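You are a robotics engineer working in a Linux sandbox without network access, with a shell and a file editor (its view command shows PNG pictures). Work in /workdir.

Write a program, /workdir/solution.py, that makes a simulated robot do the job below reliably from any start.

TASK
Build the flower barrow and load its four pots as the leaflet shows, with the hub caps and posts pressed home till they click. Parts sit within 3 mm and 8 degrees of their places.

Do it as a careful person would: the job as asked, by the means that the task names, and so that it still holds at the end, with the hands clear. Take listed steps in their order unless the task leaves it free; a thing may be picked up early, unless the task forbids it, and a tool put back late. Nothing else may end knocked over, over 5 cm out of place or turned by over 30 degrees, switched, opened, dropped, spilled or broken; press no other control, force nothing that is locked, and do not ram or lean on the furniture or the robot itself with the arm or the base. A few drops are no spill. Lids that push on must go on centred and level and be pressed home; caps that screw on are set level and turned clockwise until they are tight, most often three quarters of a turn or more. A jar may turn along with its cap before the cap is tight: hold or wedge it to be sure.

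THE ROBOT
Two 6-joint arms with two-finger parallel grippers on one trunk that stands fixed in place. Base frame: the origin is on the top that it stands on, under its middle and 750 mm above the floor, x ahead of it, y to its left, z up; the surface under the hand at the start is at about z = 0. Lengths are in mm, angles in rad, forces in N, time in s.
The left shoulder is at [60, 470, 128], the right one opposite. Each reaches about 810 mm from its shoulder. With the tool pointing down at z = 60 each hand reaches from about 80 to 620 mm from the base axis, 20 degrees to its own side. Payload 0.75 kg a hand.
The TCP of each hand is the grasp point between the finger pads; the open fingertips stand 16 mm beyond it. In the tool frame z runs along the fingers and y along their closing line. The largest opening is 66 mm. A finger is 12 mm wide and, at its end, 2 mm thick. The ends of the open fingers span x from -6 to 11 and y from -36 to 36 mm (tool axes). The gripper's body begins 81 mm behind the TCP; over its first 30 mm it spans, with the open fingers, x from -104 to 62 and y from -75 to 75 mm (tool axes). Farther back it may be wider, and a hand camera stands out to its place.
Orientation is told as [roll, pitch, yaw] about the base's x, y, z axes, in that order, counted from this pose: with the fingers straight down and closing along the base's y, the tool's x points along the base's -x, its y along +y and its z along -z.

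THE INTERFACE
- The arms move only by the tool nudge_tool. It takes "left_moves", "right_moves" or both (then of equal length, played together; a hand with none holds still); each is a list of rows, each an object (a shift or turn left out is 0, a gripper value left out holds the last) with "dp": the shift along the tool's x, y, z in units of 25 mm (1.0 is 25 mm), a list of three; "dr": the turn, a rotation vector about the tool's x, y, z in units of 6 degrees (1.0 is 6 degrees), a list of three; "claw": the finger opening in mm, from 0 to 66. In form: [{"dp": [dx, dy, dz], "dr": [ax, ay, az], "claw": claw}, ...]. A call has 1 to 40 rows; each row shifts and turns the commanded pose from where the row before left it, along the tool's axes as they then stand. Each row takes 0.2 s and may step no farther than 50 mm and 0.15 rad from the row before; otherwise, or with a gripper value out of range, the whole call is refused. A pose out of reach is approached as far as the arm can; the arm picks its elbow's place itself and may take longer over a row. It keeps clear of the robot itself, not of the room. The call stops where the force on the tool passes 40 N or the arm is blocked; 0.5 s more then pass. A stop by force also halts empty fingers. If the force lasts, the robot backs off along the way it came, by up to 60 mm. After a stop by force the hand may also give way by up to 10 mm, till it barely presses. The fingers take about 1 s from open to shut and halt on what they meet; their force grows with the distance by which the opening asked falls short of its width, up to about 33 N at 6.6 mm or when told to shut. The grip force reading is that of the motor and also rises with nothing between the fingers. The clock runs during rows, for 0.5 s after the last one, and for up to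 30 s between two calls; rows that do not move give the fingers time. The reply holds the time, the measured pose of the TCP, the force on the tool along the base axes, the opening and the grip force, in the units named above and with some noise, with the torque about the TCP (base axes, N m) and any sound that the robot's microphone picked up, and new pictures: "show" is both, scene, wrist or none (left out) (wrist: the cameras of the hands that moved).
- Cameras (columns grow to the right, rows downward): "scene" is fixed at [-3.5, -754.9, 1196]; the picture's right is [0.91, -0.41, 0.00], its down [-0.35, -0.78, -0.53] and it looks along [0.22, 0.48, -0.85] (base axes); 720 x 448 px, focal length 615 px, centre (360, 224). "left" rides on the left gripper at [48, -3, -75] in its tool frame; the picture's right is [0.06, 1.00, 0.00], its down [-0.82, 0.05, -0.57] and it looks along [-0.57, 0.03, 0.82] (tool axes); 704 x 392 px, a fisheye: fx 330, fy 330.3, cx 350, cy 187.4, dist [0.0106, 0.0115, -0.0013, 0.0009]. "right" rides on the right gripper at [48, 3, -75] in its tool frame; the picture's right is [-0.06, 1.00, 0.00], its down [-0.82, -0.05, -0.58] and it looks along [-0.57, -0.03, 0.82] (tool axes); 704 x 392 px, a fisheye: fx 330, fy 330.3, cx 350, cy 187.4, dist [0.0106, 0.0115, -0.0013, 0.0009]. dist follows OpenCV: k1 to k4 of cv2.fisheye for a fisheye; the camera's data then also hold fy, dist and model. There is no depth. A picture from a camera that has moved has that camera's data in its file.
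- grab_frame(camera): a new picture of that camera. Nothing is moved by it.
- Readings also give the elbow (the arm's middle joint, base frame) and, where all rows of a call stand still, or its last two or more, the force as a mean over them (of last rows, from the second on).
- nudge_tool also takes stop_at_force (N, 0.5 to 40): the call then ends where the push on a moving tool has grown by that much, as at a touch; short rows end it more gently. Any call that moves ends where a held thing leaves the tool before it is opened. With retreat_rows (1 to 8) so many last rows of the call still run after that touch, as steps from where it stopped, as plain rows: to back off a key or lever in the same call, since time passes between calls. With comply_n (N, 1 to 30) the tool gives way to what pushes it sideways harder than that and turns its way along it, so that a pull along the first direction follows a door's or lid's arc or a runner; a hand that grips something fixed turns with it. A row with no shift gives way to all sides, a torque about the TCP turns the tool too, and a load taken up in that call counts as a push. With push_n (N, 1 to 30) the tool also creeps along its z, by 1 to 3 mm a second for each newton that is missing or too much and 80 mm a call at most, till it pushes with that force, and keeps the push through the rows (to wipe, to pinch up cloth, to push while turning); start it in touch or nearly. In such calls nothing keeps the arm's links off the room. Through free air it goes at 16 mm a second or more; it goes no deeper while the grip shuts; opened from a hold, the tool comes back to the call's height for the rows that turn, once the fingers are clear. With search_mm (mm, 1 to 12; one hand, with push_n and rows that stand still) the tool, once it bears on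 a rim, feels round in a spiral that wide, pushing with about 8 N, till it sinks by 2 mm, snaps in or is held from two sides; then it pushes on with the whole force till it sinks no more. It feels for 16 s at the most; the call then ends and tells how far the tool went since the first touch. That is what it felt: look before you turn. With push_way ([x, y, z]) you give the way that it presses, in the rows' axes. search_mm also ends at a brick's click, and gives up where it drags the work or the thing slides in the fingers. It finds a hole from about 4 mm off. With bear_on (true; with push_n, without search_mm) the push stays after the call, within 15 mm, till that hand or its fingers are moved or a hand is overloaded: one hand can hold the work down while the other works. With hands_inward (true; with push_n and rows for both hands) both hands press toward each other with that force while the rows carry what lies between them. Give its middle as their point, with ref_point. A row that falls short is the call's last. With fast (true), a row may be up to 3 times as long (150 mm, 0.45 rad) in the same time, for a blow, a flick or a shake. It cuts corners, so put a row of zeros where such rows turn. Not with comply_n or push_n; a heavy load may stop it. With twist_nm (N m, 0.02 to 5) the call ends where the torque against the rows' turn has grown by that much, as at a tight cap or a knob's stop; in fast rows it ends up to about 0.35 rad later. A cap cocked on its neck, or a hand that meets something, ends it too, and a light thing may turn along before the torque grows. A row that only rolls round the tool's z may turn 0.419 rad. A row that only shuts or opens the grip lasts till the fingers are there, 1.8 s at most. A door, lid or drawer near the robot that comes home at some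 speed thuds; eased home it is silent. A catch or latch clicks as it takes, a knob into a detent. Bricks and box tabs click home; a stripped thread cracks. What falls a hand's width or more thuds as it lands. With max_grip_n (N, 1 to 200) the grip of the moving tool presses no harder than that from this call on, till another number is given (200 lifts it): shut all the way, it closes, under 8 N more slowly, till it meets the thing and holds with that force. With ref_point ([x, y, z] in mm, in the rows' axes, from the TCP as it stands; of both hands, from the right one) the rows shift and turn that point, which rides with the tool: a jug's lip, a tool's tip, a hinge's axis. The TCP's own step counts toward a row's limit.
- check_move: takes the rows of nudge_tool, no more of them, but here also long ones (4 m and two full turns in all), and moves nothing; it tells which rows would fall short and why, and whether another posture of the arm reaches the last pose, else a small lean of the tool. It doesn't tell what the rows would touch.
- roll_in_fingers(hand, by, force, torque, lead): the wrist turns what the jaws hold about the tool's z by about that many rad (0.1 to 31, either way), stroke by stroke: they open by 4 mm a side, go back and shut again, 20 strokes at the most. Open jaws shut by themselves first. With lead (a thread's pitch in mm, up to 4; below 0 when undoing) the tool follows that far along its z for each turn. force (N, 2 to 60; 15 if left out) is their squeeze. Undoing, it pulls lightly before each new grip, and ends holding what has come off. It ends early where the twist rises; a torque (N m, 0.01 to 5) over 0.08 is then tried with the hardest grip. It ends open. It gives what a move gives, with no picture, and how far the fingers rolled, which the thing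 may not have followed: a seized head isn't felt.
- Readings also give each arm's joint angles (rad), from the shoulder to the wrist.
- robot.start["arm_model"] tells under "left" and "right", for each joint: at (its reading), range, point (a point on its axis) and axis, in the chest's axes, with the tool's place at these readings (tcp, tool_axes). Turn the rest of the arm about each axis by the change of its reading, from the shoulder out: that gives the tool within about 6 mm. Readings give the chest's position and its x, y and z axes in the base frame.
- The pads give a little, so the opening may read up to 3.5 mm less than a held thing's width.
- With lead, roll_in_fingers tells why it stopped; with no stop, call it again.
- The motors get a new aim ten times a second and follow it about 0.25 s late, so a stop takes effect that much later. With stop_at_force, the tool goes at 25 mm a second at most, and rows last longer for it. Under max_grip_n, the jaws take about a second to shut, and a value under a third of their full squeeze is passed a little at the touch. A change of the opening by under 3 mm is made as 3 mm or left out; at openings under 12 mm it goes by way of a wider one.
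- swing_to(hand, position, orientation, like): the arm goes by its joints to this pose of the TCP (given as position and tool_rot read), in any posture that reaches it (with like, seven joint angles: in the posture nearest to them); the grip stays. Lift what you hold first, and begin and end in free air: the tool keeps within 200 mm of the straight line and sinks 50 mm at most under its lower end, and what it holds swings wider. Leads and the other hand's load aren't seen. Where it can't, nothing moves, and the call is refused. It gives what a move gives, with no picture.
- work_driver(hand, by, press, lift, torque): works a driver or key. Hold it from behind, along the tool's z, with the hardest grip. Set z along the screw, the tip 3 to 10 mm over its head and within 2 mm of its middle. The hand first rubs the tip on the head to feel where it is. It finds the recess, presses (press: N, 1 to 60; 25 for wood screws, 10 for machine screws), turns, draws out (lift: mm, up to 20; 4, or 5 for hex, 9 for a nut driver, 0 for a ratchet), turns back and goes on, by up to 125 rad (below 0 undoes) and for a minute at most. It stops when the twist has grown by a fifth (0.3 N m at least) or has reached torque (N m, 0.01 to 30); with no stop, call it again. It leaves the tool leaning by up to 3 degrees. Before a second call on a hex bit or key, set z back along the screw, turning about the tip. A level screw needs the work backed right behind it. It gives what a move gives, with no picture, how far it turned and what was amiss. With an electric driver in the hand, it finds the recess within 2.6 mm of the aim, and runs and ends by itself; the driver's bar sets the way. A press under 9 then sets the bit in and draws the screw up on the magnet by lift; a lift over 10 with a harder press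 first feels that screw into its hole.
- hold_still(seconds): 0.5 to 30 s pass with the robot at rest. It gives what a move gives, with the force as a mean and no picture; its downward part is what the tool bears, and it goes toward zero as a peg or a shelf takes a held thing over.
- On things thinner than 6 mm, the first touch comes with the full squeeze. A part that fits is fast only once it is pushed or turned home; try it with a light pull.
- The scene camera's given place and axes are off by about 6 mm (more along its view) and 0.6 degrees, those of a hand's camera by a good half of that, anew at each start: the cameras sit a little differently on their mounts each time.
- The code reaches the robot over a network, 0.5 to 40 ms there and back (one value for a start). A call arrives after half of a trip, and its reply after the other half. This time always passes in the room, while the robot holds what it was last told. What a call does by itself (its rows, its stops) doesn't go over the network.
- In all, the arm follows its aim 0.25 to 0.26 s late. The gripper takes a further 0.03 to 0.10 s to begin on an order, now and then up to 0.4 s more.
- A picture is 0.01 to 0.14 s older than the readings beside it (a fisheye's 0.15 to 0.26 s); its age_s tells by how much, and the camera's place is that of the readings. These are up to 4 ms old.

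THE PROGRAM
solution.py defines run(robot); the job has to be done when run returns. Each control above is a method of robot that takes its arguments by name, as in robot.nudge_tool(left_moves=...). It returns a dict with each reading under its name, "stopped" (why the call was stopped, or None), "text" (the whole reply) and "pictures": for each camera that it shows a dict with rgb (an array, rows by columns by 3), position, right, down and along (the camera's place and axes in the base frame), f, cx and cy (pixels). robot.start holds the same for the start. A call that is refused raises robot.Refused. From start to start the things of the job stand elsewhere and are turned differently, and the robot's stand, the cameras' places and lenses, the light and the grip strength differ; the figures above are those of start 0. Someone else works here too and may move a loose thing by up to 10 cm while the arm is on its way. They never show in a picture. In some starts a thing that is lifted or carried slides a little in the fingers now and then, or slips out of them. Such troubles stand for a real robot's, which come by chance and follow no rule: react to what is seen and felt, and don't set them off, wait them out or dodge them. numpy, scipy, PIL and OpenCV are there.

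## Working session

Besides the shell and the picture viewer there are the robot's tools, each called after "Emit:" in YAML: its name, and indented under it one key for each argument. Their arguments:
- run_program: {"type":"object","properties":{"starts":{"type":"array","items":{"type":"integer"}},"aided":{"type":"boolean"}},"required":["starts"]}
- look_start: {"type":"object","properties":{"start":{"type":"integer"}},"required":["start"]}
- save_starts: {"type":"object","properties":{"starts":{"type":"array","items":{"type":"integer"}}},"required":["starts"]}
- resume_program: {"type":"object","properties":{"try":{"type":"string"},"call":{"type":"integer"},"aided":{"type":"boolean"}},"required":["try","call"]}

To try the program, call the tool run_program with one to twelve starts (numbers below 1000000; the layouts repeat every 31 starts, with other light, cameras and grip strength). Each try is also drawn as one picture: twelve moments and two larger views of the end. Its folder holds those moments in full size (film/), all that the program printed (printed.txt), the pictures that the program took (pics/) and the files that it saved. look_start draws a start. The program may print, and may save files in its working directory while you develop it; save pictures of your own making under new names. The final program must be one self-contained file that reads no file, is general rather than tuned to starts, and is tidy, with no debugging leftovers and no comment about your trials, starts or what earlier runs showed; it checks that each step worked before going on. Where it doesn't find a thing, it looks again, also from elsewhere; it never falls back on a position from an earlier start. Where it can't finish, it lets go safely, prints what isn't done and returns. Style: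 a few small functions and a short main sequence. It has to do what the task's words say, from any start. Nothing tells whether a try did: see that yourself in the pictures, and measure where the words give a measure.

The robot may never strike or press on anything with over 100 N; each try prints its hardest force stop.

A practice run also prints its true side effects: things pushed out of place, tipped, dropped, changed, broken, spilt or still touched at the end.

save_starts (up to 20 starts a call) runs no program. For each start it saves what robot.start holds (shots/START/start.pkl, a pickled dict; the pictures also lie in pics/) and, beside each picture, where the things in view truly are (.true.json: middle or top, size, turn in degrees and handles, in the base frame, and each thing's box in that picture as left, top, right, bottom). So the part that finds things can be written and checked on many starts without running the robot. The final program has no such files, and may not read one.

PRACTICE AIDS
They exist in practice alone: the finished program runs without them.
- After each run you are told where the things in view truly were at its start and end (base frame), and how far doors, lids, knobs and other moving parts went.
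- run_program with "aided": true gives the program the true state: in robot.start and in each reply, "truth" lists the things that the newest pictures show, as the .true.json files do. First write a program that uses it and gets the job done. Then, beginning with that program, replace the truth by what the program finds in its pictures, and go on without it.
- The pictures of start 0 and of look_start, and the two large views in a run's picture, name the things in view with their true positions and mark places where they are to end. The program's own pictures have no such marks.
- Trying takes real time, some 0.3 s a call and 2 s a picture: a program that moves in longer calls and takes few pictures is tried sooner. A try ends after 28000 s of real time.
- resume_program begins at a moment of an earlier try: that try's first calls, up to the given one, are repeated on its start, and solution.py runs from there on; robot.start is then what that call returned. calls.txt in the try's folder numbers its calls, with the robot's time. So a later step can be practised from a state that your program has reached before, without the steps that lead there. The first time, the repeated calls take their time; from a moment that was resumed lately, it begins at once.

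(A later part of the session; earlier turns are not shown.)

```bash
cd /workdir && cat src/a_geometry.py src/b_shapes.py
```

```text
"""Builds the flower barrow and loads its pots.

Every part has a model of its edges. A hand's camera fits these models to find
the parts, to see how one lies in the fingers and to check that it is seated.
Lengths are in mm; poses are 4 x 4 matrices.
"""
from copy import copy
from itertools import product
from math import acos, atan2, cos, hypot, pi, radians, sin

import cv2
import numpy as np
from scipy.optimize import least_squares
from scipy.spatial import ConvexHull
from scipy.spatial.distance import cdist


class Trouble(Exception):
    """A step didn't work out, and may be tried again."""


# ---------------------------------------------------------------- poses

def shift(x=0.0, y=0.0, z=0.0):
    return np.array([[1, 0, 0, x], [0, 1, 0, y], [0, 0, 1, z], [0, 0, 0, 1.0]])


def turn(axis, angle):
    pose, i, j = np.eye(4), *{"x": (1, 2), "y": (2, 0), "z": (0, 1)}[axis]
    pose[i, i] = pose[j, j] = cos(angle)
    pose[j, i], pose[i, j] = sin(angle), -sin(angle)
    return pose


def spin(axis, degrees):
    return turn(axis, radians(degrees))


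def twist(six):
    """The pose of a shift and a rotation vector."""
    pose = shift(*six[:3])
    pose[:3, :3] = cv2.Rodrigues(np.array(six[3:], float))[0]
    return pose


def untwist(pose):
    rot = pose[:3, :3]
    axis = np.array([rot[2, 1] - rot[1, 2], rot[0, 2] - rot[2, 0], rot[1, 0] - rot[0, 1]]) / 2
    angle = atan2(norm(axis), (rot.trace() - 1) / 2)
    vector = axis * angle / (norm(axis) + 1e-12) if angle < 3 else cv2.Rodrigues(rot)[0].ravel()
    return np.concatenate([pose[:3, 3], vector])


def inverse(pose):
    back = np.eye(4)
    back[:3, :3], back[:3, 3] = pose[:3, :3].T, -pose[:3, 3] @ pose[:3, :3]
    return back


def apply(pose, points):
    return np.asarray(points, float) @ pose[:3, :3].T + pose[:3, 3]


def norm(vectors):
    return np.linalg.norm(vectors, axis=-1)


def unit(vectors):
    return vectors / (norm(vectors)[..., None] + 1e-12)


def apart(one, other):
    return norm(one[:3, 3] - other[:3, 3])


def heading(pose):
    return atan2(pose[1, 0], pose[0, 0])


def level(pose, height=0.0):
    """The pose as it would be, standing upright at this height."""
    return shift(pose[0, 3], pose[1, 3], height) @ turn("z", heading(pose))


def circle(centre, axis, radius, count):
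    u = unit(np.cross(axis, [1, 0, 0] if abs(axis[0]) < 0.9 else [0, 1, 0]))
    angles = np.arange(count)[:, None] * 2 * pi / count
    return centre + radius * (u * np.cos(angles) + np.cross(axis, u) * np.sin(angles))


# ---------------------------------------------------------------- shapes

PLAIN, WOOD, WHITE, GREY, TAN, PRINT, INK, PALE, GREEN, MOSS, PINK, BLUE, PURPLE, YELLOW, DARK = range(1, 16)
X, Y, Z = np.eye(3)
SIDES = (1, -1)


class Shape:
    """Convex solids and the edges to be seen on them."""

    def __init__(self, step=3.0):
        self.step, self.tubes, self.colours = step, [], np.zeros(0, int)
        self.points, self.tangents = np.zeros((0, 3)), np.zeros((0, 3))
        self.planes, self.balls = np.zeros((0, 26, 4)), np.zeros((0, 4))

    def edge(self, points, tangents):
        self.points = np.vstack([self.points, points])
        self.tangents = np.vstack([self.tangents, np.broadcast_to(tangents, points.shape)])

    def dots(self, a, b, step=None):
        a, b = np.array(a, float), np.array(b, float)
        count = max(1, int(norm(b - a) / (step or self.step) + 0.37))
        return a + np.outer((np.arange(count) + 0.5) / count, b - a), np.tile(unit(b - a), (count, 1))

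    def line(self, a, b, step=None):
        self.edge(*self.dots(a, b, step))

    def ring(self, centre, axis, radius):
        points = circle(centre, axis, radius, max(14, int(2 * pi * radius / self.step)))
        self.edge(points, unit(np.cross(axis, points - centre)))

    def solid(self, corners, colour=PLAIN):
        planes = np.unique(ConvexHull(corners).equations.round(3), axis=0)
        centre = np.mean(corners, axis=0)
        self.planes = np.concatenate([self.planes, np.resize(planes, (1, 26, 4))])
        self.balls = np.vstack([self.balls, [*centre, norm(corners - centre).max()]])
        self.colours = np.append(self.colours, colour)

    def prism(self, face, depth, colour=PLAIN, edges=True):
        face = np.array(face, float)
        self.solid(np.vstack([face, face + depth]), colour)
        for i in range(len(face) * edges):
            self.line(face[i - 1], face[i])
            self.line(face[i - 1] + depth, face[i] + depth)
            self.line(face[i], face[i] + depth)

    def box(self, xs, ys, zs, colour=PLAIN, edges=True):
        face = [(xs[i], ys[j], zs[0]) for i, j in ((0, 0), (1, 0), (1, 1), (0, 1))]
        self.prism(face, (zs[1] - zs[0]) * Z, colour, edges)

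    def tube(self, a, b, radii, colour=PLAIN, rims=(1, 1), sides=True):
        a, b, radii = np.array(a, float), np.array(b, float), np.resize(radii, 2)
        self.solid(np.vstack([circle(end, unit(b - a), r, 24) for end, r in zip((a, b), radii)]), colour)
        for end, radius, rim in zip((a, b), radii, rims):
            if rim:
                self.ring(end, unit(b - a), radius)
        self.tubes += [(a, b, *radii)] * sides

    def include(self, other, pose=np.eye(4)):
        """Adds the solids of another shape, without its edges."""
        self.planes = np.concatenate([self.planes, other.planes @ inverse(pose)])
        self.balls = np.vstack([self.balls, np.c_[apply(pose, other.balls[:, :3]), other.balls[:, 3]]])
        self.colours = np.append(self.colours, other.colours)
        return self

    def outline(self, eye):
        """All edge points with their tangents, with the flanks of the tubes as seen from the eye."""
        edges = [(self.points, self.tangents)]
        for a, b, ra, rb in self.tubes:
            axis = unit(b - a)
            out = eye - a - (eye - a) @ axis * axis
            c = np.clip((ra + (rb - ra) * (eye - a) @ axis / norm(b - a)) / (norm(out) + 1e-9), -1, 1)
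            for side in SIDES:
                flank = c * unit(out) + side * np.sqrt(1 - c * c) * np.cross(axis, unit(out))
                edges.append(self.dots(a + ra * flank, b + rb * flank))
        return np.vstack([e[0] for e in edges]), np.vstack([e[1] for e in edges])

    def cast(self, eye, rays, grow=0.0):
        """How far each ray goes till it meets a solid, and that solid's colour."""
        centres = self.balls[:, :3] - eye
        near = (centres ** 2).sum(1) - (rays @ centres.T) ** 2 < (self.balls[:, 3] + 2 * abs(grow)) ** 2
        ray, solid = np.nonzero(near)
        slope = np.einsum("npk,nk->np", self.planes[solid, :, :3], rays[ray]) + 1e-12
        cuts = (grow - self.planes @ np.append(eye, 1))[solid] / slope
        enter, leave = np.where(slope < 0, cuts, 0).max(1), np.where(slope > 0, cuts, np.inf).min(1)
        hits = np.flatnonzero(enter < leave)
        hits = hits[np.argsort(-enter[hits])]
        depth, colour = np.full(len(rays), np.inf), np.zeros(len(rays), int)
        depth[ray[hits]], colour[ray[hits]] = enter[hits], self.colours[solid[hits]]
        return depth, colour


def body_shape():
    s = Shape(3)
    s.box((-120, 120), (-40, 40), (43, 54), GREEN)
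    s.box((-64, -46), (-40, 40), (0, 43), GREEN)
    for k in SIDES:
        for x, y, radius in ((108, 0, 3.7), (65, 32, 2.8), (65, -32, 2.8), (25, 0, 15), (75, 0, 15)):
            s.ring((k * x, y, 53.8), Z, radius)
        s.tube((-55, 40 * k, 30), (-55, 52 * k, 30), 8, rims=(0, 1))
        s.tube((-55, 52 * k, 30), (-55, 68 * k, 30), 3, rims=(0, 1))
        s.tube((95, 30 * k, 0), (95, 30 * k, 43), 6, GREEN, rims=(1, 0))
        s.tube((120, 28 * k, 48.5), (162, 28 * k, 48.5), 3.7, rims=(0, 1))
    return s


def block_shape():
    s = Shape(4)
    s.box((-85, 85), (-100, 100), (0, 20), TAN)
    return s


def wheel_shape():
    s = Shape(2.5)
    s.tube(-4 * Z, 4 * Z, 29, PINK)
    for k, radius in product(SIDES, (25.9, 23.6, 3.7)):
        s.ring(4 * k * Z, Z, radius)
    return s


def cap_shape():
    s = Shape(1.5)
    s.tube(0 * Z, 11.8 * Z, 9, BLUE)
    s.tube(11.8 * Z, 16 * Z, (9, 5), BLUE, rims=(0, 1))
    return s


def pot_shape(clay, flowers):
    s = Shape(2.5)
    s.tube(0 * Z, 26 * Z, (12.2, 18.6), clay, rims=(1, 0))
    s.tube(26 * Z, 35.2 * Z, (21, 21.5), clay)
    s.tube(35 * Z, 35.3 * Z, 19.6, MOSS, rims=(0, 1), sides=False)
    s.tube(36 * Z, 48 * Z, 16, rims=(0, 0), sides=False)
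    s.tube(47 * Z, 48.5 * Z, 11, flowers, rims=(0, 0), sides=False)
    return s


def rail_shape():
    s = Shape(3)
    s.box((-85, 85), (-3, 3), (0, 5), WHITE)
    s.box((-85, 85), (-3, 3), (15.3, 18.4), WHITE)
    for x in (np.arange(14) - 6.5) * 12.46:
        corners = ((-4.1, 5), (4.1, 5), (4.1, 20.3), (0, 24.5), (-4.1, 20.3))
        s.prism([(x + dx, -2.5, z) for dx, z in corners], 5 * Y, WHITE)
    for k in SIDES:
        s.tube((65 * k, 0, -8), (65 * k, 0, 0), 2.2, rims=(1, 0))
    return s


def post_shape():
    s = Shape(2.5)
    s.tube(0 * Z, 105 * Z, 6, TAN)
    s.tube(105 * Z, 116 * Z, 2.4, rims=(0, 0))
    s.tube(-8 * Z, 0 * Z, 3, rims=(0, 0))
    return s


def awning_shape():
    s = Shape(3)
    s.box((-122, 122), (-12, 12), (12, 23), WHITE)
    for k in SIDES:
        slope = [(0, y * k, z) for y, z in ((12, 21.9), (29.5, 12.2), (29.5, 9.2), (12, 18.9))]
        s.prism(slope - 122 * X, 244 * X, WHITE)
        s.box((-122, 122), sorted((27.5 * k, 29.5 * k)), (0, 11.2), edges=False)
        s.line((-122, 29.5 * k, 0), (122, 29.5 * k, 0))
        s.ring((108 * k, 0, 23), Z, 2.6)
        s.line((-10.3, 2.3 * k, 23), (10.3, 2.3 * k, 23), 1.5)
        s.line((10.3 * k, -2.3, 23), (10.3 * k, 2.3, 23), 1.5)
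        for x in np.arange(-3, 4) * 32.55 - 8.15:
            s.prism(slope + x * X + 0.05 * Z, 16.3 * X, PINK, edges=False)
            s.line(slope[0] + x * X, slope[1] + x * X)
            s.line(slope[0] + (x + 16.3) * X, slope[1] + (x + 16.3) * X)
    return s


def sign_shape():
    s = Shape(2)
    s.box((-35, 35), (-2, 2), (0, 24), GREEN)
    s.box((-10, 10), (-2, 2), (-9, 0), GREEN)
    return s


def leaflet_shape():
    s = Shape(8)
    s.prism([(0, -210, 0), (135, -210, 265), (193, -210, 0)], 420 * Y, PRINT, edges=False)
    return s


def finger_section(depth, opening, side):
    """The corners of a finger's cross-section at this tool z."""
    back = (15.5 - depth) / 50.5
    xs = max(-1.4 - 18.4 * back, -24), min(8.4 + 10 * back, 24)
    ys = -0.1 + 5.1 * back, min(2 + 22 * back, 33)
    return [(x, side * (opening / 2 + y), depth) for x in xs for y in ys]


def fingers_shape(opening):
    s = Shape(2)
    for side in SIDES:
        tip, middle = finger_section(15.5, opening, side), finger_section(-35, opening, side)
        root = [(x, side * (opening / 2 + y), -70) for x in (-32, 34) for y in (7, 45)]
        s.solid(np.array(tip + middle), DARK)
        s.solid(np.array(middle + root), DARK)
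        s.line(tip[0], tip[2], 0.7)
        s.line(tip[0], middle[0])
        s.line(tip[3], middle[3])
    return s
```

```bash
cd /workdir && cat src/c_vision.py
```

```text
# ---------------------------------------------------------------- pictures

HUES = {WOOD: (0, 0, 0.045), WHITE: (-0.07, 0.12, 0.05), GREY: (-0.15, 0.3, 0.06), TAN: (0.14, -0.2, 0.07),
        GREEN: (-0.52, 0, 0.14), MOSS: (-0.38, -0.45, 0.12), PINK: (0.65, 0.33, 0.18), BLUE: (-0.41, 0.54, 0.13),
        PURPLE: (0.2, 0.6, 0.14), YELLOW: (0.16, -0.85, 0.17)}


def sigmoid(x):
    return 1 / (1 + np.exp(-np.clip(x, -30, 30)))


def sample(image, pixels):
    pixels = pixels.astype(np.float32)
    return cv2.remap(image, pixels[..., 0], pixels[..., 1], cv2.INTER_LINEAR, borderMode=cv2.BORDER_REPLICATE)


def tints_of(rgb):
    """How much each pixel is of each colour; the table's own hue tells the cast of the light."""
    rgb = cv2.GaussianBlur(rgb, (0, 0), 0.7)
    hues = np.log((rgb[..., ::2] + 6) / (rgb[..., 1:2] + 6))
    dark, bright, glare = sigmoid((68 - rgb.max(2)) / 7), sigmoid((rgb[..., 0] - 248) / 2), sigmoid((rgb[..., 1] - 248) / 2)
    lit, cast = hues[dark + bright < 0.1][::7], np.array([0.16, -0.27], np.float32)
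    for width in (0.06, 0.04, 0.03):
        weights = np.exp(-0.5 * (norm(lit - cast) / width) ** 2)
        cast = (weights @ lit + 30 * cast) / (weights.sum() + 30)
    red, blue, odds = *np.moveaxis(hues - cast, 2, 0), {}
    for colour, (its_red, its_blue, width) in HUES.items():
        odds[colour] = np.exp(-0.5 * ((np.clip(its_red, red, red + 0.35 * bright) - its_red) ** 2 + (blue - its_blue) ** 2) / width ** 2)
        odds[colour] *= 1 - (glare if colour in (WOOD, WHITE, TAN, PINK) else bright)
        odds[colour] += glare * (colour in (WOOD, WHITE))
    total = sum(odds.values()) + 1e-3
    tints = {colour: odds[colour] / total * (1 - dark * (colour < GREEN)) for colour in odds}
    pale = tints[WOOD] + tints[WHITE]
    return {**tints, DARK: dark, PALE: pale, PRINT: tints[WHITE], INK: 1 - pale}


class View:
    """A hand camera's picture, taken from a pose, with the shape of the hands that block its sight."""

    def __init__(self, picture, pose, hands):
        self.rgb, self.pose, self.hands = picture["rgb"].astype(np.float32), pose, hands
        self.focal = np.array([picture["f"], picture["fy"]])
        self.centre, self.lens = np.array([picture["cx"], picture["cy"]]), picture["dist"]
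        self.tints = tints_of(self.rgb)

    def bend(self, angle):
        return angle * (1 + sum(k * angle ** (2 * i + 2) for i, k in enumerate(self.lens)))

    def project(self, points):
        seen = apply(inverse(self.pose), points)
        radius = norm(seen[..., :2])[..., None] + 1e-9
        return seen[..., :2] / radius * self.bend(np.arctan2(radius, seen[..., 2:])) * self.focal + self.centre

    def rays(self, pixels):
        flat = (pixels - self.centre) / self.focal
        angle = radius = norm(flat)[..., None] + 1e-9
        for _ in range(4):
            angle = angle * radius / self.bend(angle)
        return np.concatenate([flat / radius * np.sin(angle), np.cos(angle)], -1) @ self.pose[:3, :3].T

    def shows(self, pixels, margin=4):
        inside = (pixels > margin) & (pixels < np.array(self.rgb.shape[1::-1]) - margin)
        return inside.all(-1) & (norm(pixels - self.centre) < 339 - margin)


class Edges:
    """The edge points of a shape that a view should show, and the colours on either side of them."""

    def __init__(self, view, shape, pose, cover):
        self.view, eye = view, apply(inverse(pose), view.pose[:3, 3])
        points, tangents = shape.outline(eye)
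        pixels, depth = view.project(apply(pose, points)), norm(points - eye)
        along = view.project(apply(pose, points + tangents / 2)) - pixels
        keep = np.flatnonzero(view.shows(pixels) & (norm(along) * depth / view.focal[0] > 0.12))
        rays = unit(points[keep] - eye)
        keep = keep[(shape.cast(eye, rays, -0.25)[0] > depth[keep] - 0.5)
                    & (cover.cast(view.pose[:3, 3], rays @ pose[:3, :3].T, 0.8)[0] > depth[keep] - 1.5)]
        self.points, self.along = points[keep], unit(along[keep])
        self.across = self.along[:, ::-1] * [1, -1]
        self.sides = [shape.cast(eye, view.rays(pixels[keep] + k * self.across) @ pose[:3, :3])[1] for k in (-2, 2)]

    def pixels(self, pose):
        return self.view.project(apply(pose, self.points))

    def match(self, pose, reach):
        """Where the picture has an edge within reach of each point, and how well that suits."""
        steps, pixels = np.arange(-reach - 3, reach + 4.0), self.pixels(pose)
        lines = pixels[:, None] + steps[:, None] * self.across[:, None]
        profile = sum(sample(self.view.rgb, lines + k * self.along[:, None]) for k in (-1.2, 0, 1.2)) / 3
        rise = norm(profile[:, 2:] - profile[:, :-2])
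        inner, light = rise[:, 2:-2], (profile[:, 2:-4] + profile[:, 4:-2]).mean(2) / 2
        score = np.tanh(inner / (light + 25) / 0.3) * ((inner >= rise[:, 1:-3]) & (inner > rise[:, 3:-1]) & (inner > 5))
        for colour in set(np.concatenate(self.sides)) - set(range(PALE)):
            tint = sample(self.view.tints[colour], lines)
            tints = tint[:, :-6], tint[:, 6:]
            for i in (0, 1):
                mine = self.sides[i] == colour
                score[mine] *= tints[i][mine] * (1 - 0.85 * tints[1 - i][mine] * (self.sides[1 - i][mine, None] == 0))
        best, rows = (score * np.exp(-0.5 * (steps[3:-3] / (0.6 * reach + 0.5)) ** 2)).argmax(1), np.arange(len(score))
        a, b, c = (rise[rows, best + k] for k in (1, 2, 3))
        offset = steps[best + 3] + np.clip((a - c) / 2 / np.minimum(a - 2 * b + c, -1e-3), -0.6, 0.6)
        return pixels + offset[:, None] * self.across, score[rows, best] * (score[rows, best] > 0.08)


class Fit:
    """A shape's pose, fitted to a view's edges from a guess with a given spread (mm and degrees, in its axes)."""

    def __init__(self, view, shape, guess, spread, cover, reaches=(8, 5, 3, 2), start=None, axes=np.eye(4)):
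        self.pose, self.quality, self.count, self.shown = guess if start is None else start, 0.0, 0, 0
        prior = np.diag(1 / (np.array(spread) * ([1] * 3 + [pi / 180] * 3)) ** 2)

        def moved(six):
            return self.pose @ axes @ twist(six) @ inverse(axes)

        for stage, reach in enumerate(reaches):
            if stage % 2 == 0:
                edges = Edges(view, shape, self.pose, cover)
            if len(edges.points) < 8:
                return
            found, weights = edges.match(self.pose, reach)

            def misfit(pose):
                return ((edges.pixels(pose) - found) * edges.across).sum(1)

            errors, sizes = misfit(self.pose), [0.05] * 3 + [5e-4] * 3
            slopes = np.column_stack([(misfit(moved(d)) - errors) / d.sum() for d in np.diag(sizes)])
            for narrowing in (2, 3.5, 5, 6.5):
                scale = max(0.5, reach / narrowing)
                trust = weights / (1 + (errors / scale) ** 2) ** 1.5
                trust /= max(0.6, scale) ** 2 * max(1, trust.sum() / 60)
                self.knowledge = slopes.T @ (slopes * trust[:, None])
                pull = slopes.T @ (trust * errors) + prior @ untwist(inverse(guess @ axes) @ self.pose @ axes)
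                self.pose = moved(-np.linalg.solve(self.knowledge + prior, pull))
                errors = misfit(self.pose)
        good = (abs(errors) < 1) & (weights > 0)
        self.quality, self.count, self.shown = good.mean(), good.sum(), len(good)
```

```bash
cd /workdir && cat src/d_arm.py
```

```text
# ---------------------------------------------------------------- the arms

DOWN = np.diag([-1.0, 1, -1, 1])
PINCH = np.array([3.5, 0, 11])
UPPER_ARM, CRANK, FOREARM, HAND, OPEN = 305.94, 0.1974, 300.0, 200.0, 66
LOWEST = np.array([-2.9, -1.7, 0.45, -2.9, 0.28, -2.95])
HIGHEST = np.array([2.9, 1.15, 3.0, 2.9, 2.12, 2.95])
STIFFNESS = np.array([300.0, 300, 300, 140, 140, 100])
HAND_BALLS = np.array(
    [(x, y, -93, 20) for x in (-12, 12) for y in np.linspace(-66, 66, 7)]
    + [(x, y, z, 20) for x, z in ((-96, -114), (-74, -126), (-46, -128)) for y in (-12, 12)]
    + [(51, 0, -86, 19), (32, 0, -92, 12), (-8, 0, -124, 36), (0, 0, -160, 42), (0, 0, -200, 48)], float)


def grip(pinch, tilt=0.0):
    """The tool's pose that pinches at this point along y; with a tilt it comes from -x, camera low."""
    return shift(*pinch) @ spin("y", -tilt) @ DOWN @ shift(*-PINCH)


def hand_balls(opening):
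    """Balls (x, y, z, radius) that cover the hand with a little to spare."""
    balls = [HAND_BALLS]
    for side, depth in product(SIDES, (15.5, 10, 3, -6, -17, -30, -45, -62)):
        a, b, c, d = np.array(finger_section(depth, opening, side))
        corners = [a, b, c, d] + [(a + b) / 2, (c + d) / 2, (b + d) / 2] * (depth < 0)
        balls.append(np.c_[corners, np.full(len(corners), 1.5 + (15.5 - depth) / 20)])
    return np.vstack(balls)


def move_balls(pose, balls):
    moved = balls.copy()
    moved[:, :3] = apply(pose, balls[:, :3])
    return moved


def comfort(joints):
    """How far the joints are from the ends of their useful ranges."""
    return -1.0 if joints is None else min((joints - LOWEST).min(), (HIGHEST - joints).min())


class Arm:
    """One arm. Its joints and pose are the true ones: the readings plus the calibrated offsets."""

    parent = None

    def __init__(self, robot, name):
        self.robot, self.name, self.side = robot, name, 1 if name == "right" else -1
        self.shoulder = np.array([60, -470 * self.side, 128.0])
        self.offsets, self.learnt = np.zeros(6), np.zeros((2, 6))
        self.mount = shift(48, 3 * self.side, -75) @ spin("z", 3.35 * self.side) @ spin("y", -35.06) @ spin("z", 90)
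        self.mate = self.aim = self.wanted = self.view = None
        self.claw, self.clicks = OPEN, 0
        self.read(robot.start)

    def links(self, joints):
        """The elbow's place and the tool's pose."""
        q = joints * [self.side, 1, 1, self.side, 1, self.side]
        elbow = shift(*self.shoulder) @ turn("z", q[0]) @ turn("y", q[1]) @ shift(60, 0, 300)
        wrist = elbow @ turn("y", q[2]) @ shift(z=FOREARM) @ turn("z", q[3]) @ turn("y", q[4])
        return elbow[:3, 3], wrist @ turn("z", q[5]) @ shift(z=HAND)

    def forward(self, joints):
        return self.links(joints)[1]

    def backward(self, pose):
        """The joint angles for a tool pose, or None if it is too far."""
        x, y, z = pose[:3, 3] - HAND * pose[:3, 2] - self.shoulder
        far = hypot(x, y, z)
        if not 60 < far < UPPER_ARM + FOREARM - 0.5:
            return None
        waist = atan2(y, x)
        shoulder = atan2(hypot(x, y), z) - acos((UPPER_ARM ** 2 + far ** 2 - FOREARM ** 2) / (2 * UPPER_ARM * far)) - CRANK
        elbow = pi - acos((UPPER_ARM ** 2 + FOREARM ** 2 - far ** 2) / (2 * UPPER_ARM * FOREARM)) + CRANK
        rest = turn("y", -shoulder - elbow) @ turn("z", -waist) @ pose
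        return np.array([self.side * waist, shoulder, elbow, self.side * atan2(rest[1, 2], rest[0, 2]),
                         acos(max(-1, min(1, rest[2, 2]))), self.side * atan2(rest[2, 1], -rest[2, 0])])

    def jacobian(self, joints):
        """The tool's shift and turn, in its own axes, for each joint's turn."""
        back = inverse(self.forward(joints))
        return np.column_stack([untwist(back @ self.forward(joints + d)) * 1e4 for d in np.eye(6) * 1e-4])

    def balls(self, joints, hand):
        """Balls that cover the forearm and, given in the tool's axes, the hand and its load."""
        elbow, tool = self.links(joints)
        wrist = tool[:3, 3] - HAND * tool[:3, 2]
        forearm = wrist + np.outer(np.linspace(0.15, 1, 6), elbow - wrist)
        return np.vstack([move_balls(tool, hand), np.c_[forearm, [48, 42, 38, 38, 42, 55]]])

    def read(self, reply):
        roll, pitch, yaw = reply[self.name + "_tool_rot"]
        self.told = shift(*reply[self.name + "_position"]) @ turn("z", yaw) @ turn("y", pitch) @ turn("x", roll) @ DOWN
        self.raw = np.delete(reply[self.name + "_joint angles"], 2)
        finer = self.backward(self.told)
        if finer is not None and abs(finer - self.raw).max() < 0.02:
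            self.raw = finer
        self.width = reply[self.name + "_grip_width"]

    def call(self, control, **arguments):
        """Calls the robot, and takes in the readings of both arms and what was heard."""
        try:
            reply = getattr(self.robot, control)(**arguments)
        except self.robot.Refused as refusal:
            raise Trouble(f"a move of the {self.name} arm was refused: {refusal}") from refusal
        heard = " ".join(line for line in reply["text"].splitlines() if "heard" in line)
        self.clicks += heard.count("snap") + heard.count("click") - heard.count("pop")
        for arm in self, self.mate:
            arm.read(reply)
            if reply["stopped"]:
                arm.aim, arm.wanted = arm.told, None
        if reply["stopped"]:
            raise Trouble(f"the {self.name} arm was {reply['stopped']}")
        return reply

    @property
    def joints(self):
        return self.raw + self.offsets

    @property
    def pose(self):
        return self.forward(self.joints)

    def slack(self, joints):
        """How far the aim has to lead each joint against its friction, when it turns down and when up."""
        elbow, tool = self.links(joints)
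        load = 0.0083 * norm((elbow - self.shoulder)[:2]) + 0.0132 * norm((tool[:3, 3] - HAND * tool[:3, 2] - self.shoulder)[:2])
        return self.learnt + np.array([[-3, -12 - 4.2 * load, -14, -3, -4, -3], [3, -2, 2, 3, 3, 3]]) / 1000

    def anchor(self):
        """Gives the arm an aim that is known: the pose that it has."""
        rot = self.told @ DOWN
        angles = [atan2(rot[2, 1], rot[2, 2]), atan2(-rot[2, 0], hypot(rot[0, 0], rot[1, 0])), heading(rot)]
        self.aim = self.told
        self.call("swing_to", hand=self.name, position=self.aim[:3, 3].tolist(), orientation=angles)

    def send(self, aims, rest=2, **options):
        """Plays rows through these aims for the motors, then rests."""
        rows = []
        for aim in aims:
            step = untwist(inverse(self.aim) @ aim)
            count = int(max(norm(step[:3]) / 48, norm(step[3:]) / 0.145)) + 1
            for _ in range(count):
                rows.append({"dp": (step[:3] / count / 25).tolist(), "dr": (np.degrees(step[3:]) / count / 6).tolist()})
                self.aim = self.aim @ twist(step / count)
                step[:3] = step[:3] @ twist(step / count)[:3, :3]
        rows += [{} for _ in range(rest)]
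        for first in range(0, len(rows), 40):
            reply = self.call("nudge_tool", **{self.name + "_moves": rows[first:first + 40]}, **options)
        return reply

    def follow(self, path, free=True, **options):
        """Leads the joints through a path, making up for their friction; in free air it learns that friction."""
        aims, before = [], self.joints if free or self.wanted is None else self.wanted
        for joints in path:
            down, up = self.slack(joints)
            way = np.clip((joints - before) / 0.0006, -1, 1)
            lead = (up + down) / 2 + way * (up - down) / 2 - self.offsets
            aims += [self.forward(before + lead)] * (not aims) + [self.forward(joints + lead)]
            before = joints
        self.wanted = None
        self.send(aims, **options)
        if free:
            lesson = np.clip(before - self.joints, -0.012, 0.012) * np.array([0.45 - 0.2 * way, 0.45 + 0.2 * way])
            self.learnt = np.clip(self.learnt + lesson, -0.025, 0.025)

    def strained(self, pose, force, point=PINCH):
        """The joint angles to aim for so as to press with this force at a point of the tool."""
        joints, push = self.backward(pose), force @ pose[:3, :3]
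        if comfort(joints) < -0.07:
            raise Trouble(f"the {self.name} arm can't reach its work")
        return joints + self.jacobian(joints).T @ np.concatenate([push, np.cross(point, push)]) / 1000 / STIFFNESS

    def press(self, steps, point=PINCH):
        """Goes through (pose, force) steps in touch with something."""
        path = [self.strained(pose, force, point) for pose, force in steps]
        self.follow(path, free=False)
        self.wanted = path[-1]

    def relax(self):
        """Stops pressing, and stays."""
        self.wanted = None
        self.follow([self.joints], free=False)

    def line(self, goal, step=12.0):
        """The joints along the straight way to a pose."""
        start = self.pose
        change = untwist(inverse(start) @ goal)
        count = int(max(norm(change[:3]) / step, norm(change[3:]) / 0.08)) + 1
        path = [self.backward(start @ twist(change * (i + 1) / count)) for i in range(count)]
        if min(map(comfort, path)) < -0.07 or abs(np.diff([self.joints] + path, axis=0)).max() > 0.5:
            raise Trouble(f"the {self.name} arm can't go straight to its goal")
        return path

    def slide(self, goal, step=12.0, **options):
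        return self.follow(self.line(goal, step), **options)

    def settle(self, goal, tolerance, tries=3, points=(PINCH,), lax=np.zeros(3)):
        """Goes to a pose in free air and corrects till these points are near their places; along lax it matters less."""
        for _ in range(tries):
            errors = apply(self.pose, points) - apply(goal, points)
            if norm(errors - 0.6 * np.outer(errors @ lax, lax)).max() < tolerance:
                return
            self.slide(goal)

    def set_claw(self, opening):
        self.claw = opening
        self.call("nudge_tool", **{self.name + "_moves": [{"claw": float(opening)}, {}, {}]})

    def hand_shape(self, joints):
        """The hand and the forearm, as they block the other hand's sight."""
        shape = Shape().include(fingers_shape(self.width), self.forward(joints))
        for *centre, radius in self.balls(joints, HAND_BALLS):
            shape.solid(centre + radius * np.vstack([np.eye(3), -np.eye(3)]) * 1.3, DARK)
        return shape

    def look(self):
        picture = self.send([], show="wrist")["pictures"][self.name]
        hands = self.mate.hand_shape(self.mate.joints).include(fingers_shape(self.width), self.pose)
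        self.view = View(picture, self.pose @ self.mount, hands)
        return self.view
```

```bash
cd /workdir && cat src/e_things.py
```

```text
# ---------------------------------------------------------------- the things

UPRIGHT = [np.eye(4)]
ROUND = [spin("z", a) for a in range(0, 360, 15)]
EITHER_WAY = ROUND[::12]
LEANS = (0, 12, -12, 24, -24)
FLAT = spin("x", 90)


class Kind:
    """What parts of one sort have in common.

    bulk: rough boxes (x, y and z ranges) or upright cylinders (radius, z range) to keep clear of
    grips: the ways to hold it, as (tool pose in its axes, width there, drawback)
    spins: the turns that leave it looking the same
    rests: the ways it can lie on the table
    pegs: the points that must meet their holes, and depth: how far these go in
    play: how much wider than the part the fingers open to take it
    snaps: whether it clicks home
    """

    def __init__(self, shape, bulk, grips=(), spins=EITHER_WAY, rests=UPRIGHT, pegs=(), depth=0, play=14, snaps=False):
        self.shape, self.grips, self.spins, self.rests = shape, grips, spins, rests
        self.pegs, self.depth, self.play, self.snaps = np.array(pegs, float), depth, play, snaps
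        self.bulk, skin = [], Shape(11)
        for *across, zs in bulk:
            ranges = np.array([*across, zs] if len(across) == 2 else [(-across[0], across[0])] * 2 + [zs], float)
            self.bulk.append((shift(*ranges.mean(1)), np.diff(ranges).ravel() / 2, len(across) == 1))
            if len(across) == 2:
                skin.box(*ranges)
            else:
                for z in np.linspace(*zs, 2 + (zs[1] - zs[0]) // 15):
                    skin.ring(z * Z, Z, across[0])
        self.balls = np.c_[skin.points, np.zeros(len(skin.points))]


def grips(pinch, width, tilts, drawback=0, axes=np.eye(4)):
    """Grips at a point, the first tilt being the best."""
    return [(axes @ grip(pinch, tilt), width, drawback + abs(tilt - tilts[0]) / 5) for tilt in tilts]


def flat_grips(pinch, width):
    """Grips across a plate that lies on either face, at either end."""
    x, y, z = pinch
    return [way for i, k in product(SIDES, SIDES) for way in grips((i * x, k * y, z), width, (0,), 15, spin("x", 90 * k))]


def pot_kind(clay, flowers):
    return Kind(pot_shape(clay, flowers), [(21.5, (0, 36)), (15, (36, 50))], grips((0, 0, 30), 42.5, LEANS + (35, -35)), ROUND,
                UPRIGHT + [shift(z=11.6) @ spin("y", 71)], [(0, 0, 0)], 9)


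BODY = Kind(body_shape(), [((-120, 120), (-40, 40), (0, 54)), ((-63, -47), (-69, 69), (22, 38)), ((120, 162), (-32, 32), (44, 53))],
            grips((0, 0, 53.5), 20, LEANS, 0, spin("z", 90)) + grips((0, 0, 53.5), 20, LEANS, 0, spin("z", -90)), UPRIGHT, play=20)
BLOCK = Kind(block_shape(), [((-85, 85), (-100, 100), (0, 20))])
WHEEL = Kind(wheel_shape(), [(29, (-4, 4))], grips((0, 0, 20), 8, (0,), 0, FLAT) + grips((0, 0, 3), 58, (50, 46, -42), 10),
             ROUND + [spin("x", 180) @ s for s in ROUND], [shift(z=4), shift(z=29) @ FLAT], [(0, 0, 0)], 16)
CAP = Kind(cap_shape(), [(9, (0, 16))], grips((0, 0, 9.5), 18, (54, 50, 46, -42, -38)) + grips((0, 0, 8.5), 18, LEANS + (135, -135), 5),
           ROUND, UPRIGHT + [shift(z=9) @ FLAT, shift(z=16) @ FLAT @ FLAT], [(0, 0, 0)], 8, 18, True)
POTS = {"white pot": pot_kind(PALE, PINK), "blue pot": pot_kind(BLUE, YELLOW),
        "yellow pot": pot_kind(YELLOW, PURPLE), "purple pot": pot_kind(PURPLE, PALE)}
RAIL = Kind(rail_shape(), [((-85, 85), (-3, 3), (-8, 25))],
            [way for x in (0, 50, -50) for way in grips((x, 0, 18), 6, (0, -8, 8), abs(x) / 8)] + flat_grips((43.6, 12, 2), 24.5),
            rests=[shift(z=3) @ FLAT], pegs=[(65, 0, -8), (-65, 0, -8)], depth=8)
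POST = Kind(post_shape(), [(6, (-8, 116))], grips((0, 0, 66), 12, LEANS) + grips((-2, 0, 66), 12, (45,), 12) + grips((2, 0, 66), 12, (-45,), 12),
            ROUND, [shift(y=54, z=6) @ FLAT], [(0, 0, -8)], 8, 18, True)
AWNING = Kind(awning_shape(), [((-122, 122), (-30, 30), (0, 23))], grips((0, 0, 9), 59, LEANS),
              pegs=[(108, 0, 12), (-108, 0, 12)], depth=11)
SIGN = Kind(sign_shape(), [((-35, 35), (-2, 2), (-9, 24))],
            [way for x in (0, 16, -16) for way in grips((x, 0, 15), 4, LEANS, abs(x) / 4)] + flat_grips((24, 12, 3), 24),
            rests=[shift(z=2) @ FLAT], pegs=[(10, 0, -9), (-10, 0, -9)], depth=9)
LEAFLET = Kind(leaflet_shape(), [((27 * i, 193), (-215, 215), (0, 53 * i + 53)) for i in range(5)])
STAND = Kind(Shape(), [(48, (0, 110)), ((-250, 15), (-28, 28), (0, 600))])
FOOT = Kind(Shape(), [(104, (0, 18)), (74, (0, 85)), (62, (0, 170)), ((-200, -60), (-52, 52), (0, 65))])
UNSEEN = Kind(Shape(), [((-100, 700), (-650, 650), (0, 130)), ((440, 700), (-340, 340), (0, 200)), ((475, 700), (-340, 340), (0, 265))])
BARROW = Kind(Shape(), [((-122, 122), (-40, 40), (0, 170)), ((-84, -26), (-78, 78), (0, 59)), ((120, 162), (-32, 32), (0, 53))])

ON_TABLE = {"body": BODY, "block": BLOCK, "awning": AWNING, "leaflet": LEAFLET, **POTS, "cap 1": CAP, "cap 2": CAP}
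ON_BLOCK = {"wheel 1": (WHEEL, shift(46, 78, 37) @ FLAT), "wheel 2": (WHEEL, shift(-40, 78, 37) @ FLAT),
            "rail 1": (RAIL, shift(0, -75, 20)), "rail 2": (RAIL, shift(0, -30, 20)),
            "post 1": (POST, shift(0, 25, 20)), "post 2": (POST, shift(-55, 25, 20)), "sign": (SIGN, shift(52, 25, 20))}


class Thing:
    """A thing with its pose relative to what carries it: another thing, a hand or (None) the table.

    While it is lost, its pose is where it was last; its homes are the (carrier, pose) that it may have dropped into.
    """

    def __init__(self, name, kind, local=np.eye(4), parent=None, lost=False):
        self.name, self.kind, self.local, self.parent, self.lost = name, kind, local, parent, lost
        self.homes = [(parent, local)] if parent else []

    @property
    def pose(self):
        return self.local if self.parent is None else self.parent.pose @ self.local

    @property
    def root(self):
        return self.parent.root if isinstance(self.parent, Thing) else self

    def put(self, pose, parent):
        self.local, self.parent = pose if parent is None else inverse(parent.pose) @ pose, parent

    def rides_on(self, carrier):
        return self is carrier or self.parent is carrier or isinstance(self.parent, Thing) and self.parent.rides_on(carrier)

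    def ground(self):
        """Takes out the small tilt and rise that sightings have given to the body or the block under it."""
        if self.root.kind in (BODY, BLOCK) and self.root.parent is None:
            self.root.local = level(self.root.local)


class Room:
    """What an arm has to keep clear of: the table, these things, and the balls that cover the other arm."""

    def __init__(self, things, others=np.zeros((0, 4))):
        bulk = [(thing.pose @ box, half, round_) for thing in things for box, half, round_ in thing.kind.bulk]
        self.frames = np.array([inverse(box)[:3] for box, _, _ in bulk]).reshape(-1, 3, 4)
        self.halves = np.array([half for _, half, _ in bulk]).reshape(-1, 3)
        self.rounds, self.others = np.array([round_ for _, _, round_ in bulk], bool), others

    def gap(self, balls, fine=False, table=True):
        """The least clearance; if fine, that of small balls counts for more, as fingertips may go near."""
        middle = balls[:, :3].mean(0)
        reach = norm(balls[:, :3] - middle).max() + 70
        near = norm(np.maximum(abs(self.frames @ np.append(middle, 1)) - self.halves, 0)) < reach
        gaps = balls[:, 2] if table else np.full(len(balls), 99.0)
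        if near.any():
            local = abs(self.frames[near, :, :3] @ balls[:, :3].T + self.frames[near, :, 3:])
            rounds = self.rounds[near]
            local[rounds, 0], local[rounds, 1] = np.hypot(local[rounds, 0], local[rounds, 1]), 0
            out = local - self.halves[near, :, None]
            gaps = np.minimum(gaps, (np.sqrt((np.maximum(out, 0) ** 2).sum(1)) + np.minimum(out.max(1), 0)).min(0))
        others = self.others[norm(self.others[:, :3] - middle) < reach + 55]
        if len(others):
            gaps = np.minimum(gaps, (cdist(balls[:, :3], others[:, :3]) - others[:, 3] - 6).min(1))
        gaps = gaps - balls[:, 3]
        return (gaps / np.clip(balls[:, 3] / 6, 0.25, 1)).min() if fine else gaps.min()

    def gap_to(self, thing, pose):
        return self.gap(move_balls(pose, thing.kind.balls), table=False)


class Cell:
    """The two arms and all that is known of the table."""

    def __init__(self, robot):
        self.left, self.right = self.arms = Arm(robot, "left"), Arm(robot, "right")
        self.left.mate, self.right.mate = self.right, self.left
        self.things = [Thing(name, kind, shift(z=-999), lost=True) for name, kind in ON_TABLE.items()]
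        self.things += [Thing(name, kind, slot, self["block"]) for name, (kind, slot) in ON_BLOCK.items()]
        self.things += [Thing("foot", FOOT, shift(*arm.shoulder[:2])) for arm in self.arms]
        self.things += [Thing("stand", STAND), Thing("unseen", UNSEEN)]
        self.dice = np.random.default_rng(0)

    def __getitem__(self, name):
        return next(thing for thing in self.things if thing.name == name)

    @property
    def clicks(self):
        """How many push fits are home, by what was heard."""
        return self.left.clicks + self.right.clicks

    def riders(self, carrier):
        return [thing for thing in self.things if thing.rides_on(carrier)]

    def load(self, arm):
        return next((thing for thing in self.things if thing.parent is arm), None)

    def laden_hand(self, arm):
        back = inverse(arm.pose)
        return np.vstack([hand_balls(arm.width)] + [move_balls(back @ t.pose, t.kind.balls) for t in self.riders(arm)])

    def room(self, arm, without=(), busy=None):
        """The room for an arm; busy: the balls that the other one fills, if not those it fills now."""
        busy = arm.mate.balls(arm.mate.joints, hand_balls(arm.mate.width)) if busy is None else busy
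        return Room([t for t in self.things if t not in without and not t.rides_on(arm)], busy)

    def scenery(self, without=()):
        shape = Shape()
        for thing in self.things:
            if thing not in without and not thing.root.lost:
                shape.include(thing.kind.shape, thing.pose)
        return shape

    def cover(self, view, without=()):
        """Everything that may hide something in a view."""
        return self.scenery(without).include(view.hands)

    def route(self, arm, goal):
        """Joint angles that lead to the goal, clear of everything."""
        room, hand, start = self.room(arm), self.laden_hand(arm), arm.joints
        ends = [(arm.forward(q), room.gap(arm.balls(q, hand))) for q in (start, goal)]

        def clear(joints):
            pose = arm.forward(joints)
            needed = min([14] + [gap - 1.5 + 0.15 * apart(pose, end) for end, gap in ends])
            return room.gap(arm.balls(joints, hand)) > needed

        def passable(a, b):
            return all(map(clear, self.dice.permutation(between(arm, [a, b]))))

        if passable(start, goal):
            return between(arm, [start, goal])
        trees = [[start]], [[goal]]
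        for attempt in range(600):
            mine, theirs = trees[attempt % 2], trees[1 - attempt % 2]
            if attempt < 10:
                way, corner = mine[0], raised(arm, mine[0][0], 110 + 50 * (attempt // 2))
            else:
                way = mine[self.dice.integers(len(mine))]
                corner = withdrawn(arm, way[-1], self.dice)
            if corner is not None and passable(way[-1], corner):
                mine.append(way + [corner])
                for other in sorted(theirs, key=lambda other: len(other) + norm(other[-1] - corner))[:5]:
                    if passable(corner, other[-1]):
                        return between(arm, (mine[-1] + other[::-1])[::1 - 2 * (attempt % 2)])
        raise Trouble(f"the {arm.name} arm finds no clear way")

    def travel(self, arm, goal):
        joints = arm.backward(goal)
        if comfort(joints) < -0.05:
            raise Trouble(f"the {arm.name} arm can't reach its goal")
        arm.follow(self.route(arm, joints))

    def park(self, arm):
        rest = shift(250, -420 * arm.side, 290) @ DOWN
        if apart(arm.pose, rest) > 40:
            self.travel(arm, rest)


def raised(arm, joints, height):
    """The joints with the tool lifted to this height, drawn in as far as the reach demands."""
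    pose = arm.forward(joints)
    inward = unit((arm.shoulder - pose[:3, 3]) * [1, 1, 0])
    for draw in range(0, 160, 10):
        lifted = arm.backward(shift(*draw * inward + max(0, height - pose[2, 3]) * Z) @ pose)
        if height > pose[2, 3] and comfort(lifted) >= min(0, comfort(joints)) and abs(lifted - joints).max() < 1.6:
            return lifted
    return None


def withdrawn(arm, joints, dice):
    """The joints after a random step, most often up, back along the tool or toward the shoulder."""
    pose = arm.forward(joints)
    ways = np.array([Z, -pose[:3, 2], unit((arm.shoulder - pose[:3, 3]) * [1, 1, 0]), unit(dice.normal(size=3))])
    moved = arm.backward(shift(*dice.random(4) ** 2 * 130 @ ways) @ pose)
    if moved is None or abs(moved - joints).max() > 1.6:
        return None
    return np.clip(moved + dice.normal(0, [0.1, 0, 0, 0.3, 0.3, 0.8]) * (dice.random() < 0.4), LOWEST, HIGHEST)


def between(arm, corners):
    """Short steps from corner to corner, with a pause at each."""
    path = []
    for a, b in zip(corners, corners[1:]):
        count = int(max(apart(arm.forward(a), arm.forward(b)) / 32, abs(b - a).max() / 0.125)) + 1
        path += [a + (b - a) * (i + 1) / count for i in range(count)] + [b]
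    return path[:-1]
```

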